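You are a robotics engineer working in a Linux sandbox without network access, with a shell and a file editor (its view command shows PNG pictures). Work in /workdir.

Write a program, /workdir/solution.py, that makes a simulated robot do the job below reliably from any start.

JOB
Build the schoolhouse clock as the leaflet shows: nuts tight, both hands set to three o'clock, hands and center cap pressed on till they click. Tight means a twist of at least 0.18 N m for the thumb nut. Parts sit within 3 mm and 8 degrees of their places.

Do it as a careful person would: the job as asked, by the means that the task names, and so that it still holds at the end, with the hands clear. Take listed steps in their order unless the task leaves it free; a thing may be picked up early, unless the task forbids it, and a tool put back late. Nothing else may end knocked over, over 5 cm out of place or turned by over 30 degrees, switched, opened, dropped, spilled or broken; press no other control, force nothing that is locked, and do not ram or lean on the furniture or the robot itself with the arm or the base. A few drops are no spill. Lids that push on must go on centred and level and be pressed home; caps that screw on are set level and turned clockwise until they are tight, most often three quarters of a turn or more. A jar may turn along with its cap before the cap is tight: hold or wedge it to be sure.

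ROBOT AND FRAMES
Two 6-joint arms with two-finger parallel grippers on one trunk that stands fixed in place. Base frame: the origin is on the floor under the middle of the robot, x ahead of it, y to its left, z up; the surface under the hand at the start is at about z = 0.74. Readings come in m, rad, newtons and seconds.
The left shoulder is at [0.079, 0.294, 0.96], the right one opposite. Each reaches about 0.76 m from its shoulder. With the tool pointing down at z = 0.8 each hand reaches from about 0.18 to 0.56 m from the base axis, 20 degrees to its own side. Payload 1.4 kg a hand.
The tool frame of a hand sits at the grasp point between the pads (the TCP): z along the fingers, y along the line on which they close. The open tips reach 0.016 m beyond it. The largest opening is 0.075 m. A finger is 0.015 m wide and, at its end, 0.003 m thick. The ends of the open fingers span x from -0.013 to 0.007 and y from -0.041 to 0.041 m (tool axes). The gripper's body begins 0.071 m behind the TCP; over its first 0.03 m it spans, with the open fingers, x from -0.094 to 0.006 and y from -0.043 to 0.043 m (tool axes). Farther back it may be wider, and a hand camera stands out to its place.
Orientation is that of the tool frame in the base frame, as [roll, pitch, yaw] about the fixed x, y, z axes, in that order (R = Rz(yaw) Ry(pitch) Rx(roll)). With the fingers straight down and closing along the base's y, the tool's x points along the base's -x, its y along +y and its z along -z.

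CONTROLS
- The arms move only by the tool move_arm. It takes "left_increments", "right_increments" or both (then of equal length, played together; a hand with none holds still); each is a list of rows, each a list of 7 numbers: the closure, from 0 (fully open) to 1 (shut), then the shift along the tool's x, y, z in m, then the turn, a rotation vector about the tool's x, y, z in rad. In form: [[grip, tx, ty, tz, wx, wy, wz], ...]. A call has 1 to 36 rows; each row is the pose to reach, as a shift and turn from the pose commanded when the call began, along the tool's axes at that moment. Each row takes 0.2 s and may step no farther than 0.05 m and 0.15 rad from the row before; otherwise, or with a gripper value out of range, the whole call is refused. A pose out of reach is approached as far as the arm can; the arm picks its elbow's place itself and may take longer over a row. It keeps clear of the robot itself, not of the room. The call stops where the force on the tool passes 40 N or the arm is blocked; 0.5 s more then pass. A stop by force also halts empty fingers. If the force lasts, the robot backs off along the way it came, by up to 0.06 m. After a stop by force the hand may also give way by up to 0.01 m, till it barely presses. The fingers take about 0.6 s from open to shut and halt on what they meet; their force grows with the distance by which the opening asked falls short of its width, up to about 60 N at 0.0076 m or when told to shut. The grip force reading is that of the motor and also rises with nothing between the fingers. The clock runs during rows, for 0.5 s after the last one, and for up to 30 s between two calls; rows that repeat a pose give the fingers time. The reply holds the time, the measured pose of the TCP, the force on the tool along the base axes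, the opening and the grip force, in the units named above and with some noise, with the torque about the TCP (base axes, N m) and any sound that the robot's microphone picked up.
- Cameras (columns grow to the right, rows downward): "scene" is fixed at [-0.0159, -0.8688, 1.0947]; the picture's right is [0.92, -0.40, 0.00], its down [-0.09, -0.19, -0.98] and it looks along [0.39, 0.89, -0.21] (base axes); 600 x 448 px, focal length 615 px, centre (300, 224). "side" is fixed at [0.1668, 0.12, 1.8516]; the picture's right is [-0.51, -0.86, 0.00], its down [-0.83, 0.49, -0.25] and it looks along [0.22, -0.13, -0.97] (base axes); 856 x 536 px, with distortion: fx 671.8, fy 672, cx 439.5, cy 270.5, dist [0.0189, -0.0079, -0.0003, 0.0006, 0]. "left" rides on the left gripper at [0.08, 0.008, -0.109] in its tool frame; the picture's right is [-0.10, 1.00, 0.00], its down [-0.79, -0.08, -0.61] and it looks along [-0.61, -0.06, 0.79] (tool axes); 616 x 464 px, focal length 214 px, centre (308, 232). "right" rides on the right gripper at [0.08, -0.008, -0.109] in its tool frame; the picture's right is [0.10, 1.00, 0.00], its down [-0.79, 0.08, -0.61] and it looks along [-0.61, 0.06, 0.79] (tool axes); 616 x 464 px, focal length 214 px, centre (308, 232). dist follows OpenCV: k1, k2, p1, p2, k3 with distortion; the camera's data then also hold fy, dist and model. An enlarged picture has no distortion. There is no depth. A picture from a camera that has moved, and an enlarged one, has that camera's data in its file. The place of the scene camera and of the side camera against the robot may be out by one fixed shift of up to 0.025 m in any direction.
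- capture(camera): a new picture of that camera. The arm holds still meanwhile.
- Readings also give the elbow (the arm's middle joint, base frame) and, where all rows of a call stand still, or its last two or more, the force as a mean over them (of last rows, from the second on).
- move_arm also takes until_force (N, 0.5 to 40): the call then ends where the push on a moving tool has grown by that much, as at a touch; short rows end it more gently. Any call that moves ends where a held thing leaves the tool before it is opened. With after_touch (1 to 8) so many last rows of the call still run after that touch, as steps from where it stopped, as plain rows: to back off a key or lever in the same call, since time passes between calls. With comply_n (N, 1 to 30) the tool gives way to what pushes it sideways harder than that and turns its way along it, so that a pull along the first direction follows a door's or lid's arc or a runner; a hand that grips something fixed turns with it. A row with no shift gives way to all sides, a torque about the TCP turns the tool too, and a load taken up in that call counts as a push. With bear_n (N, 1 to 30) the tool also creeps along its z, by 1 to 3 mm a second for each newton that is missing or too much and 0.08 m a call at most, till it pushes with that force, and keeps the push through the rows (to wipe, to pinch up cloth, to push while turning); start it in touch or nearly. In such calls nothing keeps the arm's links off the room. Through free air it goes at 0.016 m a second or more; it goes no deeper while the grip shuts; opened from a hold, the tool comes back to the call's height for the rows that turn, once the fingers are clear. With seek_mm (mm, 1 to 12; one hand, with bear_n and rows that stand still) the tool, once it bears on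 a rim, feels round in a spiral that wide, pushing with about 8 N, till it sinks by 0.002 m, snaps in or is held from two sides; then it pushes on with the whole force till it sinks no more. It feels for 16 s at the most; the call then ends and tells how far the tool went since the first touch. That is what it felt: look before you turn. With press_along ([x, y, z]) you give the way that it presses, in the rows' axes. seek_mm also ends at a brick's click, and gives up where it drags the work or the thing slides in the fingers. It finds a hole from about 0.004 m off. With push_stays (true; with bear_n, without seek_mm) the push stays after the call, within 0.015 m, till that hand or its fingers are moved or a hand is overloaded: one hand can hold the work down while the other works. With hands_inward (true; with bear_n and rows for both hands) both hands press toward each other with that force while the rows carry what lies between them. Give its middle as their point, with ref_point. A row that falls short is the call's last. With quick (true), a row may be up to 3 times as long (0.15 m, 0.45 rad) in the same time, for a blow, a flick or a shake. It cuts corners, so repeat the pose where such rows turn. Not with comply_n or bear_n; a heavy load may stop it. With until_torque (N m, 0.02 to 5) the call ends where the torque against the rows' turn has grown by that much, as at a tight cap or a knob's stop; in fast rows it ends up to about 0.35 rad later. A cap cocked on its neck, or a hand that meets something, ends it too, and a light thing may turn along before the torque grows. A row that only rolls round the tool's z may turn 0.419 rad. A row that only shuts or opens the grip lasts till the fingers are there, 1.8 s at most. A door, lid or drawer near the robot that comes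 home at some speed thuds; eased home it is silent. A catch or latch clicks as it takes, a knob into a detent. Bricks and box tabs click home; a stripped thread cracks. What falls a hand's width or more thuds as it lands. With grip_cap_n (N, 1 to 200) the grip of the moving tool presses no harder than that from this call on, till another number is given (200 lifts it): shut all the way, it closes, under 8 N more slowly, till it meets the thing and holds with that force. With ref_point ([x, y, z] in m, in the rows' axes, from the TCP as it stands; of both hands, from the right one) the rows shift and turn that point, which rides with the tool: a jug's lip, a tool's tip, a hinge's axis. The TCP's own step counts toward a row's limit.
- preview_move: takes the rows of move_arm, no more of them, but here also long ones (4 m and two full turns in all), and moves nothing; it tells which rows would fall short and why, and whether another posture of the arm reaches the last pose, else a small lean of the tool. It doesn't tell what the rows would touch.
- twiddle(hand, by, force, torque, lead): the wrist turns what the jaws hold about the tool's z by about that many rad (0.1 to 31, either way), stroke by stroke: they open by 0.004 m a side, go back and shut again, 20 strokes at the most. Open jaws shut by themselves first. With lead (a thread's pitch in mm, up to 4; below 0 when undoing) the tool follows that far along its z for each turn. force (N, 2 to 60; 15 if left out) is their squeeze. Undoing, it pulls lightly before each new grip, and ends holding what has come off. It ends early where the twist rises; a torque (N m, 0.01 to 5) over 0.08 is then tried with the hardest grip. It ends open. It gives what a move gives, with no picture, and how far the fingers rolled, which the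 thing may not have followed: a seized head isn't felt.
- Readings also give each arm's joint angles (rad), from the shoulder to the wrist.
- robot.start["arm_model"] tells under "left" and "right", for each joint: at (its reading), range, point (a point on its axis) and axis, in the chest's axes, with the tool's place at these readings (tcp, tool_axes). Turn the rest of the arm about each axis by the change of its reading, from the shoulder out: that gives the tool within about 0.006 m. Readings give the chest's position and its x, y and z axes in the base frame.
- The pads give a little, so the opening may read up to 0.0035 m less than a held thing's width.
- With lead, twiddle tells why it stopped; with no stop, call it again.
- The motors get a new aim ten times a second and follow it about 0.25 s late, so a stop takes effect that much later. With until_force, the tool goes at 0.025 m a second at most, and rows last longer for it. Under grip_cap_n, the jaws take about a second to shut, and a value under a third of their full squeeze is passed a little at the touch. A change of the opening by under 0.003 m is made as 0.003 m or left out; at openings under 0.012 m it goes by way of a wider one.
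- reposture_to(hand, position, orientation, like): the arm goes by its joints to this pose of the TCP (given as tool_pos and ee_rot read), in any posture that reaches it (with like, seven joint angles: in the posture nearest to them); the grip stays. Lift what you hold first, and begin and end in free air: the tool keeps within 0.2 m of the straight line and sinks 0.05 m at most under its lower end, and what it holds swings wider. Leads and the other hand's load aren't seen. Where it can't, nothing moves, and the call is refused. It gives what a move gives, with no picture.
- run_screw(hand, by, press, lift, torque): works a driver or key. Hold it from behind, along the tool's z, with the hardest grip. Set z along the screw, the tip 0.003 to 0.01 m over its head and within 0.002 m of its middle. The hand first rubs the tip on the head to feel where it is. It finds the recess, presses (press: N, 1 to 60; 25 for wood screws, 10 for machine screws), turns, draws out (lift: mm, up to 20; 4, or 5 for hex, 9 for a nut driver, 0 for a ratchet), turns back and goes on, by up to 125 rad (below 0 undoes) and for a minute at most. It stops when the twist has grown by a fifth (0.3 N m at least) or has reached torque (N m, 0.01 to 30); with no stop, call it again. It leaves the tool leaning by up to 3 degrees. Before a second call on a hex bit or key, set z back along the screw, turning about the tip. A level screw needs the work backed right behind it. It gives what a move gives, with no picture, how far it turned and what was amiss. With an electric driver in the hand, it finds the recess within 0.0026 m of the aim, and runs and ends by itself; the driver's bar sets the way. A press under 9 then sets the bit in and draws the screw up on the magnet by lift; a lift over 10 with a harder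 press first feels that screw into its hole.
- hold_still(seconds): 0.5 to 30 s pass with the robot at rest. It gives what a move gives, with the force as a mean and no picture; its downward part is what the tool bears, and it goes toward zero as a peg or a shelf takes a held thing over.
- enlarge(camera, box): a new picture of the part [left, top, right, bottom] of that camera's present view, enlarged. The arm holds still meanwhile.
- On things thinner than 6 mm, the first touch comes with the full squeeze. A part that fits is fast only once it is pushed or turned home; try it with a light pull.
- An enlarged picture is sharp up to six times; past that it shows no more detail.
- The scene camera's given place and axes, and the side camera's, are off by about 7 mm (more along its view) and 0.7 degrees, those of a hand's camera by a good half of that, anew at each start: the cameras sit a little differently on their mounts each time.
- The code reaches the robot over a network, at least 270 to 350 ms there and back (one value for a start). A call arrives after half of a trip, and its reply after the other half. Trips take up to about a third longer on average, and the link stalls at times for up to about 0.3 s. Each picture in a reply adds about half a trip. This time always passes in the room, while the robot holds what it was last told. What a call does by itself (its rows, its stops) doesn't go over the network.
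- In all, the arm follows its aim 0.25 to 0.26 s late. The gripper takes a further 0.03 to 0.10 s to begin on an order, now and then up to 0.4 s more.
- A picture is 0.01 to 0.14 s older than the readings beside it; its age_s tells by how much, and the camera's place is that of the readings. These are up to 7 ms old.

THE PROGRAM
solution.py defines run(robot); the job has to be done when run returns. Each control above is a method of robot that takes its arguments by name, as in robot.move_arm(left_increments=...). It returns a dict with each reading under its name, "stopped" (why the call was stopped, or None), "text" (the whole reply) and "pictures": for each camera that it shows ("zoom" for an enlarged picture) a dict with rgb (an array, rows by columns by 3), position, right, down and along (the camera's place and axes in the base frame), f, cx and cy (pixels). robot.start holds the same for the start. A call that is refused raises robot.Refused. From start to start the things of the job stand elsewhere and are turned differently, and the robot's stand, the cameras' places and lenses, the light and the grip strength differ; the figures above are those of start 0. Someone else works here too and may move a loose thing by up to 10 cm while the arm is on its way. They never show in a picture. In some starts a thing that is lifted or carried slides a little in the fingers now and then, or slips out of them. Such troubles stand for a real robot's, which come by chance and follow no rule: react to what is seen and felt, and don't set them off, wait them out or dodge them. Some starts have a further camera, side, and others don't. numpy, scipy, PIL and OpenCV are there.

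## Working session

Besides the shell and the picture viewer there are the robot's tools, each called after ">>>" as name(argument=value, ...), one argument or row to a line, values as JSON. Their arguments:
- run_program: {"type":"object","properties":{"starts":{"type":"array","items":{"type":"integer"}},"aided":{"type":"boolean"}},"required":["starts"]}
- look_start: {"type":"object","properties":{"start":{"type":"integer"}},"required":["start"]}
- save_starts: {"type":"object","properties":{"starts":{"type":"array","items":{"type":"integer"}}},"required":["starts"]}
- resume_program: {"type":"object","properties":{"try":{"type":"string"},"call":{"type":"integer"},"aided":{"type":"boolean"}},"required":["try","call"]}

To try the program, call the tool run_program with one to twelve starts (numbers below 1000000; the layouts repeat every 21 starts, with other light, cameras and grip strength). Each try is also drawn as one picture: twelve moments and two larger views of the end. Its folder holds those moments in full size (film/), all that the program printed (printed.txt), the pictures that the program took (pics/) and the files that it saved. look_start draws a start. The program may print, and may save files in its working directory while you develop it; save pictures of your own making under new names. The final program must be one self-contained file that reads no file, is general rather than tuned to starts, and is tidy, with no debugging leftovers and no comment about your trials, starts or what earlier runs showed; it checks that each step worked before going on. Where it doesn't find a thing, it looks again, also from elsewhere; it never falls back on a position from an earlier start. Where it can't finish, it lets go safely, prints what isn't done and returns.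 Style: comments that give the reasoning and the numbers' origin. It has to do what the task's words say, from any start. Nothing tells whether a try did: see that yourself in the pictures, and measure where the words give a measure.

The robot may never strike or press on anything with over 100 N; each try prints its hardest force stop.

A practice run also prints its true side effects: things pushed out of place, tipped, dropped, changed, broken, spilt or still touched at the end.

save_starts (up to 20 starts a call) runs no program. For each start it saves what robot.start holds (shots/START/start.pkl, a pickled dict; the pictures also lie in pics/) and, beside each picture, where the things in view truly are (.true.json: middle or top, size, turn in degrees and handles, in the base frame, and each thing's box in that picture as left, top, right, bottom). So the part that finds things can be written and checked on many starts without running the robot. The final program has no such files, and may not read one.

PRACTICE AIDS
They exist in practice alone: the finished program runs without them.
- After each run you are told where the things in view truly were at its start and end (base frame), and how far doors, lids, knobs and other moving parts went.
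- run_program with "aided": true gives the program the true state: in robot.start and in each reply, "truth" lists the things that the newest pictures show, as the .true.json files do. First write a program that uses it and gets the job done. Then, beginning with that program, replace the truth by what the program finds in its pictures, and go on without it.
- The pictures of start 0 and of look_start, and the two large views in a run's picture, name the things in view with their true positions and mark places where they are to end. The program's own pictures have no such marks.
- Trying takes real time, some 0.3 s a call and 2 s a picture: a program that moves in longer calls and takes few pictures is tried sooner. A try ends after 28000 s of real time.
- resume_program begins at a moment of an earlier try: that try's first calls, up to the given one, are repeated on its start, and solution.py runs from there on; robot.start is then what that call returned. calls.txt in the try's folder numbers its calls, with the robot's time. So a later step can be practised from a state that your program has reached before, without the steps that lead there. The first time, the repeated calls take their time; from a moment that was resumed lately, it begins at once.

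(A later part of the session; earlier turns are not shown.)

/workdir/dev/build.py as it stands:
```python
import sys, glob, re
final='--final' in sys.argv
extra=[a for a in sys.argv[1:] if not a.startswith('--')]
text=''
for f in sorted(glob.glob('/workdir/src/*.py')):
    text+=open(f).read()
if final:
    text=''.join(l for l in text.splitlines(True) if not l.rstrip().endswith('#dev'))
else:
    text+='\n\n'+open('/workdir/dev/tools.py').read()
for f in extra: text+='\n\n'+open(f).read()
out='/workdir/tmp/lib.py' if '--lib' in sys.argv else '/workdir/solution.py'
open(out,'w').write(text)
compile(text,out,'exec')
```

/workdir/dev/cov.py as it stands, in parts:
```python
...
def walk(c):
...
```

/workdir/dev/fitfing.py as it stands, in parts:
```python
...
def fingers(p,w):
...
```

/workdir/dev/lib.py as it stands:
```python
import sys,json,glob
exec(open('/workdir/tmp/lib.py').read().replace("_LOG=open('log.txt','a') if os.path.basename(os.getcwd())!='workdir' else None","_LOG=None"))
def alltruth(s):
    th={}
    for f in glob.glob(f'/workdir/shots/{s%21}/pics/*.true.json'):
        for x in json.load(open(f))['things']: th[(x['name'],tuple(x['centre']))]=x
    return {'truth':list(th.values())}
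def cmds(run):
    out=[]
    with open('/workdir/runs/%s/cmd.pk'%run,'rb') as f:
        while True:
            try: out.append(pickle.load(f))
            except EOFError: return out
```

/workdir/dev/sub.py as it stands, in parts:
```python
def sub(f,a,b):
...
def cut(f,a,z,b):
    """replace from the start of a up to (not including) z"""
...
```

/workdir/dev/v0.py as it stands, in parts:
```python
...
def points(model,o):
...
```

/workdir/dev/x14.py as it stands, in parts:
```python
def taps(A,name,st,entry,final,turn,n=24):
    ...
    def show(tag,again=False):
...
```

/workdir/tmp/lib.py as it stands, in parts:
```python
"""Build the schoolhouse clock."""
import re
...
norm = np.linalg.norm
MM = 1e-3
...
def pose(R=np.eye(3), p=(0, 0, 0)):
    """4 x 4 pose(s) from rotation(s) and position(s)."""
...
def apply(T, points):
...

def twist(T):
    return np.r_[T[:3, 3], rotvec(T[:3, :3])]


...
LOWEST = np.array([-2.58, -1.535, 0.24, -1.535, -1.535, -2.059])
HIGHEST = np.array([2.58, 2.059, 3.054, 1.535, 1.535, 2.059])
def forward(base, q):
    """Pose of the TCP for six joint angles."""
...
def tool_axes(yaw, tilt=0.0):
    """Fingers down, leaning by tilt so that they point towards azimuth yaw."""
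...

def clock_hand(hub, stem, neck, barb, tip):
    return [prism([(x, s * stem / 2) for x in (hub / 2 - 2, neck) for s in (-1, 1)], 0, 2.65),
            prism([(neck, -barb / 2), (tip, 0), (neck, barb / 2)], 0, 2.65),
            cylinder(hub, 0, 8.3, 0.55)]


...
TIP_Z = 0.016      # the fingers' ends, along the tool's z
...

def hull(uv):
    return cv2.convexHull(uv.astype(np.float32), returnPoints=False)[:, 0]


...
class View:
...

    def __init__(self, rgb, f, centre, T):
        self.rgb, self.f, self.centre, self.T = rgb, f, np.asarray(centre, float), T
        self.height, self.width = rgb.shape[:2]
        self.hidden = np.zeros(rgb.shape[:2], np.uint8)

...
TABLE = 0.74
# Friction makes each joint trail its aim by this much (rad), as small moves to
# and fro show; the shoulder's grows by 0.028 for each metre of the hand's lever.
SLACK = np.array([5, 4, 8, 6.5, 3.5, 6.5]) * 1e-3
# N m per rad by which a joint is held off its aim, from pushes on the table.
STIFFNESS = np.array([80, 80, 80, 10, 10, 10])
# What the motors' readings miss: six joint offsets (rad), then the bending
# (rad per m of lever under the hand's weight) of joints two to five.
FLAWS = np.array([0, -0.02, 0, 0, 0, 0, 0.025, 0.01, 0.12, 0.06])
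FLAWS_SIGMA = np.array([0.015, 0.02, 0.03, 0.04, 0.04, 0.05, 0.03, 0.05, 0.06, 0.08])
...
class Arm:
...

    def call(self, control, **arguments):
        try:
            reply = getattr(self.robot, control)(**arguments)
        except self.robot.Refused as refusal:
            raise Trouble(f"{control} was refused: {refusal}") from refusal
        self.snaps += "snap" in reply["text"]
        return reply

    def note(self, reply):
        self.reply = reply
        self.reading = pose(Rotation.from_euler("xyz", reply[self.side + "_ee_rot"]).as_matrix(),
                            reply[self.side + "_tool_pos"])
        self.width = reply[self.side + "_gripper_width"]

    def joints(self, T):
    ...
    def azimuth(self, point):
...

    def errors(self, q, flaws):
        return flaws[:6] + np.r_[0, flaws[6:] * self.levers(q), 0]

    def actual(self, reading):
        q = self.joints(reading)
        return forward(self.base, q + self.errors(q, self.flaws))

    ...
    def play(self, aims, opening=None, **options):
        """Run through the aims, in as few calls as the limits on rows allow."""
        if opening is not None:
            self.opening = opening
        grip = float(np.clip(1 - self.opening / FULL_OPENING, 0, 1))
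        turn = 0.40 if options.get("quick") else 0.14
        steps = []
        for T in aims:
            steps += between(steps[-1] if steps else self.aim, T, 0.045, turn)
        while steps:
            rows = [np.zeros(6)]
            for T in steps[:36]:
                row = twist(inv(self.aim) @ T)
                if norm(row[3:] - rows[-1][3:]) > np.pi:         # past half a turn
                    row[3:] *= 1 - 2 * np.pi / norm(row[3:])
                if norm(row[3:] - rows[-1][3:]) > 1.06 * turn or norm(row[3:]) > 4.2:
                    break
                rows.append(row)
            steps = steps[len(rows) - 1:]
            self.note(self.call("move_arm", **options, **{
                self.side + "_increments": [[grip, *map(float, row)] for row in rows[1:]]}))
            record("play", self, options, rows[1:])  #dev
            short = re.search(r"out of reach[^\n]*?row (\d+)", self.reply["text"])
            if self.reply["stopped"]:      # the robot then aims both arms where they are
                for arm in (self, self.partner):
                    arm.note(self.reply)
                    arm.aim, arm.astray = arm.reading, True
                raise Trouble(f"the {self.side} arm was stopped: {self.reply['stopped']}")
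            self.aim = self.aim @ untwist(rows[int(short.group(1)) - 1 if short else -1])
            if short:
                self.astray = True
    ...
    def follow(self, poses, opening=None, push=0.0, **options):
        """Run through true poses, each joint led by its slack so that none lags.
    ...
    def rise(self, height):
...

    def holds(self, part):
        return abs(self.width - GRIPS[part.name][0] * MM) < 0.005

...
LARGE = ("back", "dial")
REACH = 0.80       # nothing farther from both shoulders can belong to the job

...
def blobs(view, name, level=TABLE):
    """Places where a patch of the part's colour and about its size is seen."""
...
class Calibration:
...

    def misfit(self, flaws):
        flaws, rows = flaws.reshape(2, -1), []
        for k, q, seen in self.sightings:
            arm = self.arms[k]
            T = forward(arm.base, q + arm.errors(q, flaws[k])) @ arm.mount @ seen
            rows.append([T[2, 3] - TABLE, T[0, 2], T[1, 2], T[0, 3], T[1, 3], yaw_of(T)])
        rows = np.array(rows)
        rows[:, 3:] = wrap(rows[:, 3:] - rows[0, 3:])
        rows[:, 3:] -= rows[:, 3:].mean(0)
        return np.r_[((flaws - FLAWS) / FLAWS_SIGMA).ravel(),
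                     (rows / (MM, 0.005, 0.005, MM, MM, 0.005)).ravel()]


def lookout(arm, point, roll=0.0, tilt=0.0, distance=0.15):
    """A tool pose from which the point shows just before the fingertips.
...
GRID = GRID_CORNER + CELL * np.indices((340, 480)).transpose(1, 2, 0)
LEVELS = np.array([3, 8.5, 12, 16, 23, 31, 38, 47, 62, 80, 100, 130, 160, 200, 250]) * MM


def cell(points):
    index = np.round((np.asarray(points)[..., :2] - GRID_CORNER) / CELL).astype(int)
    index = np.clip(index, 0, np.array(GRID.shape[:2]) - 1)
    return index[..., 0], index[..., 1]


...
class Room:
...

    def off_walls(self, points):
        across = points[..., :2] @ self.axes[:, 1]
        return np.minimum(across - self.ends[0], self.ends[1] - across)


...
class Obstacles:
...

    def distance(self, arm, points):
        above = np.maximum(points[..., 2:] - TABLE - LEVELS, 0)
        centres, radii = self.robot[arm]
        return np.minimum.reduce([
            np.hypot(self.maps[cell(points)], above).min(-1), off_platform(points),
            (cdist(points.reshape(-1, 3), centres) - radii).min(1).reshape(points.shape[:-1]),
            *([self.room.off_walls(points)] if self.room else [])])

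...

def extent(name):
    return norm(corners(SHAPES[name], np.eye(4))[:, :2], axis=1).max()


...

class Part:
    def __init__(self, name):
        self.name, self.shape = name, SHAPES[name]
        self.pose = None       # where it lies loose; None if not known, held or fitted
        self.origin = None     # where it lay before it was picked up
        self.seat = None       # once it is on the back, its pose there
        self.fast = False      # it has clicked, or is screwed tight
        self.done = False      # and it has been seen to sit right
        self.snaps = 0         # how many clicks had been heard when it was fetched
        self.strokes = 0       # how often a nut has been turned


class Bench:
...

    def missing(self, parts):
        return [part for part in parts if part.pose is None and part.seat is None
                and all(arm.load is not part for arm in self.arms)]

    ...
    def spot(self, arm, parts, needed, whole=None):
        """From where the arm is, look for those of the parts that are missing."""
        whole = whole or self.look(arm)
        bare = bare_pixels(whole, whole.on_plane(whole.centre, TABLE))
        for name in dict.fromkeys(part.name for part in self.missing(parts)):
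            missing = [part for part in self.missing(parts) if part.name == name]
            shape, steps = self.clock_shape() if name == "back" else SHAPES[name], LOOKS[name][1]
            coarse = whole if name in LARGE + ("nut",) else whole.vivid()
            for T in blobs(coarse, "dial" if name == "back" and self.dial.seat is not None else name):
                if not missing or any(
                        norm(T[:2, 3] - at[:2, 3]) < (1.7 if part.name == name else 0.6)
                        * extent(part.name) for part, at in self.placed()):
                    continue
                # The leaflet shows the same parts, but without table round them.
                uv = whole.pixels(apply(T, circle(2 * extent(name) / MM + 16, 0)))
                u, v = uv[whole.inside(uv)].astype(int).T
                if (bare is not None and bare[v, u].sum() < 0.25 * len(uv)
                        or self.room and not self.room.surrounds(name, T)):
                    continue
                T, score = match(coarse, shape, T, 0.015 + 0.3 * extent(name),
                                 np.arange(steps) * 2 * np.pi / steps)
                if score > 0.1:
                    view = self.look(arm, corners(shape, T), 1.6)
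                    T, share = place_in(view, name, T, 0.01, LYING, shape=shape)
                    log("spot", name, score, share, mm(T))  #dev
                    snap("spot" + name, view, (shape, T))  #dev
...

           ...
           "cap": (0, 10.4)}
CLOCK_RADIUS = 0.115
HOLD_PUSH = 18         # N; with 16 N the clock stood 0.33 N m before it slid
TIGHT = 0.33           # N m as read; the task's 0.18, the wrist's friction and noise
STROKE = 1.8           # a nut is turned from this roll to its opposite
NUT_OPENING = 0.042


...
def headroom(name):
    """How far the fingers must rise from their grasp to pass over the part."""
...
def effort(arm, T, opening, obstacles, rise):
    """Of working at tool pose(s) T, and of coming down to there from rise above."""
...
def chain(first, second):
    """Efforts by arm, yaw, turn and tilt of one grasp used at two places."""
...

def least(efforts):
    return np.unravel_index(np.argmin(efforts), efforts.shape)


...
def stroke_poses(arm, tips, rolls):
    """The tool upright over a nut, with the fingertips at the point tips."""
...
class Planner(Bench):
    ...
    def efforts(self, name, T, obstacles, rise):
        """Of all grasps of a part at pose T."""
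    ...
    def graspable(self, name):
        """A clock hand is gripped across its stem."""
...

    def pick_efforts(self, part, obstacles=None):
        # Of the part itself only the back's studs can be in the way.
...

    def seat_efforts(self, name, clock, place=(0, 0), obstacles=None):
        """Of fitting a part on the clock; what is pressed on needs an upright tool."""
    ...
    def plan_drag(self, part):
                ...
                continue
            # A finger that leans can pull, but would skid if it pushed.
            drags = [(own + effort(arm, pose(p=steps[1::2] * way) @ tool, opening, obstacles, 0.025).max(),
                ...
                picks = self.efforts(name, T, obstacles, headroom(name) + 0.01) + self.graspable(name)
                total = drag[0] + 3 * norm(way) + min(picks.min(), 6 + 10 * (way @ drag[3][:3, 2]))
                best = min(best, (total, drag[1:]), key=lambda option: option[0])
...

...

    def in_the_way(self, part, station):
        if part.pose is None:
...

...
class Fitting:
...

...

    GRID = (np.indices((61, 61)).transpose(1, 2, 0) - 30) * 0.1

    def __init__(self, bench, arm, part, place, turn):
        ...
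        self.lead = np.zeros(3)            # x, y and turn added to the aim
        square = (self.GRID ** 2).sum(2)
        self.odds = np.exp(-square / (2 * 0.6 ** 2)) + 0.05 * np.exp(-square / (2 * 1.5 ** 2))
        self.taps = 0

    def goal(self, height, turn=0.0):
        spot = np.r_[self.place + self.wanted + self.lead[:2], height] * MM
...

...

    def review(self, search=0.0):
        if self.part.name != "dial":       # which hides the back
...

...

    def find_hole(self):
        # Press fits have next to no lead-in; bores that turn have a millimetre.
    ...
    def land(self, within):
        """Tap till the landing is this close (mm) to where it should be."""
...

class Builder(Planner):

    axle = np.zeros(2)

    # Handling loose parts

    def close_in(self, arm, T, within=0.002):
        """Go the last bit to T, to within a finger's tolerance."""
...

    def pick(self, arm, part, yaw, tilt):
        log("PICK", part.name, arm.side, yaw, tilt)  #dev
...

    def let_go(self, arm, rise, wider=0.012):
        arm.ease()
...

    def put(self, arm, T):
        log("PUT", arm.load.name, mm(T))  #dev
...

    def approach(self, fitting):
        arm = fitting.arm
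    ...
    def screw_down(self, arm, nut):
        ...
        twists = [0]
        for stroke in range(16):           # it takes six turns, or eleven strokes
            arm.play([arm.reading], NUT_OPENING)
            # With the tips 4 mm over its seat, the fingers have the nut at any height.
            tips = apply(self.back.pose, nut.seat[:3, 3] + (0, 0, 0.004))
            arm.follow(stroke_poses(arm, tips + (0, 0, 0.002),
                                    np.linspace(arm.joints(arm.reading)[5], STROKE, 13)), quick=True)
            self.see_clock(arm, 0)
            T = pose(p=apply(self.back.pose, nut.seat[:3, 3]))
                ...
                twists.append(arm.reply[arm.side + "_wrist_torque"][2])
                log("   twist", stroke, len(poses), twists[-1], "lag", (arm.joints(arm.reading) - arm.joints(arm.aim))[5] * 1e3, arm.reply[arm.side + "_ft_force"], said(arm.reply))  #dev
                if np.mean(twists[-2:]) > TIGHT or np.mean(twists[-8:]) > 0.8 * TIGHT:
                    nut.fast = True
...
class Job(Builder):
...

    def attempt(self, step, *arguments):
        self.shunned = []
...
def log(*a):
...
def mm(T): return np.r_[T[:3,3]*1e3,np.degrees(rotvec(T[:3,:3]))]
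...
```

```bash
cd /workdir && python3 dev/build.py --final --lib && awk 'length>100 {print FNR": "length": "$0}' tmp/lib.py; python3 - <<'EOF'
import ast,re,collections
t=open('/workdir/tmp/lib.py').read(); tree=ast.parse(t)
names=collections.Counter(re.findall(r'\b[A-Za-z_]\w*\b',re.sub(r'#.*','',t)))
print('once:',[n.id if isinstance(n,ast.Name) else getattr(n,'name',getattr(n,'attr',getattr(n,'arg',None))) for n in ast.walk(tree) if (isinstance(n,ast.Name) and isinstance(n.ctx,ast.Store) and names[n.id]==1) or (isinstance(n,(ast.FunctionDef,ast.ClassDef)) and names[n.name]==1) or (isinstance(n,ast.Attribute) and isinstance(n.ctx,ast.Store) and names[n.attr]==1)])
for f in ast.walk(tree):
    if isinstance(f,ast.FunctionDef):
        st={n.id for n in ast.walk(f) if isinstance(n,ast.Name) and isinstance(n.ctx,ast.Store)}|{a.arg for a in f.args.args}
        ld={n.id for n in ast.walk(f) if isinstance(n,ast.Name) and isinstance(n.ctx,ast.Load)}
        u=st-ld-{'_','self'}
        if u: print(f.name,u)
print('no doc:',[f.name for f in ast.walk(tree) if isinstance(f,(ast.FunctionDef,ast.ClassDef)) and not ast.get_docstring(f) and f.name!='__init__'])
print(len(t.split('\n')))
EOF
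grep -h "thud" runs/04*/play.txt | sed 's/.*chest axes[^;]*;//' | cut -c1-200; grep -l thud runs/04*/play.txt; python3 dev/build.py --lib
```

```text
637: 105:             orientation=self.reply[self.side + "_ee_rot"], like=self.reply[self.side + "_joint angles"]))
650: 103:                 aims.append(forward(self.base, np.clip(self.joints(T), LOWEST + 0.01, HIGHEST - 0.01)))
1190: 101:             poses = np.array([lookout(arm, apply(guess, (0, 0.015, 0)), roll * share, tilt, distance)
1226: 102:             for T in blobs(coarse, "dial" if name == "back" and self.dial.seat is not None else name):
1445: 102:     return pose(tool_axes(arm.azimuth(tips) + np.asarray(rolls) + arm.flaws[5]), tips + (0, 0, TIP_Z))
1572: 107:             drags = [(own + effort(arm, pose(p=steps[1::2] * way) @ tool, opening, obstacles, 0.025).max(),
1574: 106:                      if np.isfinite(own) and way[:2] @ tool[:2, 2] < -0.6 * norm(way) * norm(tool[:2, 2])]
1577: 102:                 picks = self.efforts(name, T, obstacles, headroom(name) + 0.01) + self.graspable(name)
1876: 112:         arm.follow([tool(0, 0, z * MM) for z in (7, 4, 2, 0, 0, 0)], push=push * np.array([0, 0, 0, 0, 0.5, 1]))
1936: 102:         onward = chain(self.pick_efforts(self.dial), self.seat_efforts("dial", clock, obstacles=bare))
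2204: 101:                                     np.linspace(arm.joints(arm.reading)[5], STROKE, 13)), quick=True)
once: []
screw_down {'stroke'}
no doc: ['rot', 'rotvec', 'shift', 'spin', 'apply', 'twist', 'untwist', 'wrap', 'yaw_of', 'circle', 'cylinder', 'prism', 'clock_hand', 'coloured', 'moved', 'ramp', 'hull', 'paint', 'corners', 'camera_pose', 'view_of', 'cell', 'distance_to', 'extent', 'on_table', 'Part', 'opening_for', 'least', 'Builder', 'run', 'pixels', 'inside', 'beside', 'call', 'note', 'joints', 'azimuth', 'errors', 'actual', 'tool', 'rise', 'holds', 'set_fingers', 'misfit', 'off_walls', 'distance', 'rest', 'missing', 'pick_efforts', 'in_the_way', 'goal', 'height', 'move', 'review', 'find_hole', 'pick', 'let_go', 'put', 'carry', 'approach', 'attempt', 'build', 'section', 'raised', 'routes', 'tool']
2326
 heard: thud
runs/040_start54/play.txt
```

```bash
cd /workdir && cat > tmp/e5.py <<'EOF'
from sub import *
A,B,C,D,E,F,G,H,I,J='a_base.py b_models.py c_vision.py d_arm.py e_sight.py f_room.py g_bench.py h_plan.py i_moves.py j_job.py'.split()
def doc(f,head,text):
    ind=' '*(len(head)-len(head.lstrip())+4)
    sub(f,'\n'+head+'\n','\n'+head+'\n'+ind+'"""'+text+'"""\n')
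sub(A,'"""Build the schoolhouse clock."""','''"""Build the schoolhouse clock in the leaflet's order.

On the back go the minute gear, the double gear, the hour gear, the dial, three
thumb nuts, the hour hand (to three), the minute hand (to twelve) and the cap.

The motors' readings and the fixed cameras are out by millimetres and degrees,
while the bores have less than a millimetre of play.  So only the hands' cameras
are used: each arm first calibrates itself on the clock's back, and a part and
its place are then measured by the same camera, by fitting their outlines.  What
error is left is felt out by light taps.  Each step is checked by sight, by its
click or by its twist, and is begun afresh after a mishap.

Lengths are in m and angles in rad unless a comment says otherwise.
"""''')
doc(A,'def twist(T):','A pose as six numbers: shift and rotation vector.')
doc(B,'def clock_hand(hub, stem, neck, barb, tip):','An arrow along x: the widths of hub, stem and barb, and where stem and tip end.')
doc(C,'def hull(uv):','Indices of the points that make up the convex hull.')
# arm
doc(D,'    def call(self, control, **arguments):','Use one of the robot\'s controls, and listen for clicks.')
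doc(D,'    def note(self, reply):','Take over the readings of a reply.')
doc(D,'    def errors(self, q, flaws):','By how much the true joint angles exceed the readings q.')
doc(D,'    def actual(self, reading):','Where the tool truly is when the motors read this pose.')
doc(D,'    def holds(self, part):','Whether the opening suits the part; the pads give by up to 3.5 mm.')
sub(D,'''        self.note(self.call(
            "reposture_to", hand=self.side, position=self.reply[self.side + "_tool_pos"],
            orientation=self.reply[self.side + "_ee_rot"], like=self.reply[self.side + "_joint angles"]))
''','''        self.note(self.call("reposture_to", hand=self.side,
                            position=self.reply[self.side + "_tool_pos"],
                            orientation=self.reply[self.side + "_ee_rot"],
                            like=self.reply[self.side + "_joint angles"]))
''')
sub(D,'''                aims.append(forward(self.base, np.clip(self.joints(T), LOWEST + 0.01, HIGHEST - 0.01)))
''','''                q = np.clip(self.joints(T), LOWEST + 0.01, HIGHEST - 0.01)
                aims.append(forward(self.base, q))
''')
sub(D,'''# Friction makes each joint trail its aim by this much (rad), as small moves to
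# and fro show; the shoulder's grows by 0.028 for each metre of the hand's lever.''','''# Friction makes each joint trail its aim by this much (rad, measured by small moves
# to and fro); the shoulder's grows by 0.028 for each metre of the hand's lever.''')
sub(D,'# N m per rad by which a joint is held off its aim, from pushes on the table.','# N m per rad by which a joint is held off its aim (measured by pushing on the table).')
sub(D,'''# (rad per m of lever under the hand's weight) of joints two to five.
''','''# (rad per m of lever under the hand's weight) of joints two to five.  These are
# only the priors of the calibration, sized to the arm's stated 2 to 6 degrees.
''')
sub(D,'''        turn = 0.40 if options.get("quick") else 0.14
''','''        turn = 0.40 if options.get("quick") else 0.14      # the limits are 0.45 and 0.15
''')
# sight
doc(E,'    def misfit(self, flaws):','Residuals in sigmas: the priors, and the thing\'s pose (1 mm, 5 mrad) in each view.')
sub(E,'REACH = 0.80       # nothing farther from both shoulders can belong to the job','REACH = 0.80       # the arms reach 0.76; what lies farther cannot belong to the job')
# room
doc(F,'def cell(points):','Grid indices of points.')
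doc(F,'    def off_walls(self, points):','How far points are from the nearer wall.')
doc(F,'    def distance(self, arm, points):','How far points that ride on this arm are from the nearest obstacle.')
sub(F,'''LEVELS = np.array(''','''# Heights are rounded up to these; the low ones are those of the kit's parts.
LEVELS = np.array(''')
# bench
doc(G,'def extent(name):','The radius of a part about its bore.')
sub(G,'class Part:\n','class Part:\n    """One piece of the kit, and how far it has got."""\n\n')
doc(G,'    def missing(self, parts):','Those of the parts whose whereabouts are not known.')
sub(G,'''            poses = np.array([lookout(arm, apply(guess, (0, 0.015, 0)), roll * share, tilt, distance)
                              for share in (1, 0.75, 0.5, 0.25, 0)])
''','''            poses = np.array([lookout(arm, apply(guess, (0, 0.015, 0)), k * roll, tilt, distance)
                              for k in (1, 0.75, 0.5, 0.25, 0)])
''')
sub(G,'''            for T in blobs(coarse, "dial" if name == "back" and self.dial.seat is not None else name):
''','''            covered = name == "back" and self.dial.seat is not None
            for T in blobs(coarse, "dial" if covered else name):
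''')
sub(G,'''        """From where the arm is, look for those of the parts that are missing."""
''','''        """From where the arm is, look for those of the parts that are missing.

        needed is the share of its outline that a part must show.  The real ones
        show 0.8 and more, the leaflet's drawings of them 0.7 at most.
        """
''')
# plan
sub(H,'HOLD_PUSH = 18         # N; with 16 N the clock stood 0.33 N m before it slid','HOLD_PUSH = 18         # N; the table holds the clock with 0.02 N m for each newton')
sub(H,'TIGHT = 0.33           # N m as read; the task\'s 0.18, the wrist\'s friction and noise','TIGHT = 0.33           # N m as read: the task\'s 0.18, plus the wrist\'s friction and noise')
sub(H,'CLOCK_RADIUS = 0.115\n','CLOCK_RADIUS = 0.115   # to the tip of the roof\n')
sub(H,'NUT_OPENING = 0.042\n','NUT_OPENING = 0.042    # 8 mm clear of the nut on either side\n')
doc(H,'def least(efforts):','The indices of the smallest entry.')
doc(H,'    def pick_efforts(self, part, obstacles=None):','Of taking a loose part off the table.')
doc(H,'    def in_the_way(self, part, station):','Whether a loose part lies where the clock would stand, for one station or many.')
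sub(H,'''    return pose(tool_axes(arm.azimuth(tips) + np.asarray(rolls) + arm.flaws[5]), tips + (0, 0, TIP_Z))
''','''    R = tool_axes(arm.azimuth(tips) + np.asarray(rolls) + arm.flaws[5])
    return pose(R, tips + (0, 0, TIP_Z))
''')
cut(H,'            # A finger that leans can pull, but would skid if it pushed.','                total = drag[0] + 3','''            drag, path = (np.inf,), pose(p=steps[1::2] * way)
            for own, arm, opening, tool in options:
                # A finger that leans can pull, but would skid if it pushed.
                pulls = way[:2] @ tool[:2, 2] < -0.6 * norm(way) * norm(tool[:2, 2])
                if pulls and own < drag[0]:
                    total = own + effort(arm, path @ tool, opening, obstacles, 0.025).max()
                    if total < drag[0]:
                        drag = (total, arm, opening, tool, way)
            if drag[0] < best[0]:
                picks = (self.efforts(name, T, obstacles, headroom(name) + 0.01)
                         + self.graspable(name))
''')
# moves
doc(I,'    def goal(self, height, turn=0.0):','The tool pose that puts the part at this height over where it is to land.')
doc(I,'    def review(self, search=0.0):','Measure the clock and the load anew; either may have shifted.')
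doc(I,'    def find_hole(self):','Tap till the part drops onto its pin.')
sub(I,'''class Builder(Planner):

    axle = np.zeros(2)
''','''class Builder(Planner):
    """Moves the parts about and fits them."""

    def __init__(self, robot):
        super().__init__(robot)
        self.axle = np.zeros(2)            # where (mm) the hands go, in the clock's frame
''')
doc(I,'    def pick(self, arm, part, yaw, tilt):','Measure a loose part from close by, lift it, and see how it sits in the fingers.')
doc(I,'    def let_go(self, arm, rise, wider=0.012):','Open only a little, since other things stand close by, and rise.')
doc(I,'    def put(self, arm, T):','Set the load down on the table at T, and see where it has ended.')
doc(I,'    def approach(self, fitting):','Bring the load over its place on the clock.')
sub(I,'''        arm.follow([tool(0, 0, z * MM) for z in (7, 4, 2, 0, 0, 0)], push=push * np.array([0, 0, 0, 0, 0.5, 1]))
''','''        arm.follow([tool(0, 0, z * MM) for z in (7, 4, 2, 0, 0, 0)],
                   push=(0, 0, 0, 0, push / 2, push))
''')
sub(I,'''        onward = chain(self.pick_efforts(self.dial), self.seat_efforts("dial", clock, obstacles=bare))
''','''        onward = chain(self.pick_efforts(self.dial),
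                       self.seat_efforts("dial", clock, obstacles=bare))
''')
sub(I,'''        for stroke in range(16):           # it takes six turns, or eleven strokes
''','''        for _ in range(16):                # 6.5 mm at 1 mm a turn are about eleven strokes
''')
sub(I,'''            arm.follow(stroke_poses(arm, tips + (0, 0, 0.002),
                                    np.linspace(arm.joints(arm.reading)[5], STROKE, 13)), quick=True)
''','''            rolls = np.linspace(arm.joints(arm.reading)[5], STROKE, 13)
            arm.follow(stroke_poses(arm, tips + (0, 0, 0.002), rolls), quick=True)
''')
sub(I,'log("   twist", stroke,','log("   twist", nut.strokes,')
sub(I,'''                if np.mean(twists[-2:]) > TIGHT or''','''                # A single reading is out by up to 0.1 N m; the mean of eight needs less margin.
                if np.mean(twists[-2:]) > TIGHT or''')
sub(I,'''        self.odds = np.exp(''','''        # The cameras place the hole to about 0.6 mm, now and then to 1.5 only.
        self.odds = np.exp(''')
sub(I,'    GRID = (np.indices((61, 61))','    OFFSETS = (np.indices((61, 61))')
s=open('/workdir/src/'+I).read().replace('self.GRID','self.OFFSETS'); open('/workdir/src/'+I,'w').write(s)
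doc(J,'    def attempt(self, step, *arguments):','Do a step; after a mishap, recover and do it again, with another grasp if need be.')
EOF
PYTHONPATH=dev python3 tmp/e5.py && python3 dev/build.py --final --lib && awk 'length>100 {print FNR": "length": "$0}' tmp/lib.py; python3 dev/build.py --lib; dev/dryall.sh runs/042_start{5,7}/cp-1.pkl runs/041_start{65,67,69}/cp-1.pkl 2>&1 | cut -c1-200; grep -B12 TROUBLE runs/036_start21/log.txt | grep -B8 "left the tool" | cut -c1-150
```

```text
041_start65 st(0.41,0.09) c0.9 n0.40 f0.52 mg:L0> n:L0> hh:L0> B:L0> mg:L0 dg:L7 hg:L6 D:L0 n:L0 gap23 TURN45 n:L0 gap43 n:R8> n:R0 gap34 hh:L0 mh:L0 c:R6> c:L0 6s
042_start5 D:Rdrag60 st(0.35,-0.10) c1.0 n0.35 f0.49 mg:R0> n:R0> n:R0> hh:R0> B:R0> mg:R0 dg:R0 hg:R0 D:R8> D:R0 n:R0 gap43 n:R2> n:L0 gap39 TURN-120 n:R0 gap38 hh:R0 mh:L0> mh:R0 c:R0 7s
041_start67 st(0.41,0.07) c0.6 n0.41 f0.51 n:L0> n:L0> B:L0> mg:L4 dg:R4 hg:L6 D:L0 
   !go-8 [5/42 room 12 need 20 ball [ -44.    0. -195.] at [500. 405. 993.] d 12 ends 11 24 wall [-0.72  0.45]]
   end[405.  72. 837.] n:L0 gap32 TURN59 n:R0 gap41 n:L0 gap38 hh:R0 mh:L4> mh:L0 c:L6> c:L0 7s
042_start7 D:Ldrag60 st(0.36,-0.09) c0.5 n0.37 f0.49 n:R0> n:R0> B:R6> mg:R0 dg:R0 hg:R0 D:L8 n:R0 gap39 n:R2> n:L0 gap28 TURN-104 n:R0 gap39 hh:R0 mh:L4> mh:R0 c:L0 7s
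041_start69 st(0.36,-0.06) c0.5 n0.38 f0.47 n:R0> hh:R0> B:L2> mg:R0 dg:R4 hg:R0 D:L2 n:R0 gap43 n:R0> n:L0 gap39 TURN-45 n:R0> n:L0 gap38 hh:R0 mh:L0 c:R7> c:R0 7s
```

```bash
cd /workdir && python3 dev/build.py && cp solution.py dev/sol_045.py
```

```text
(no output)
```

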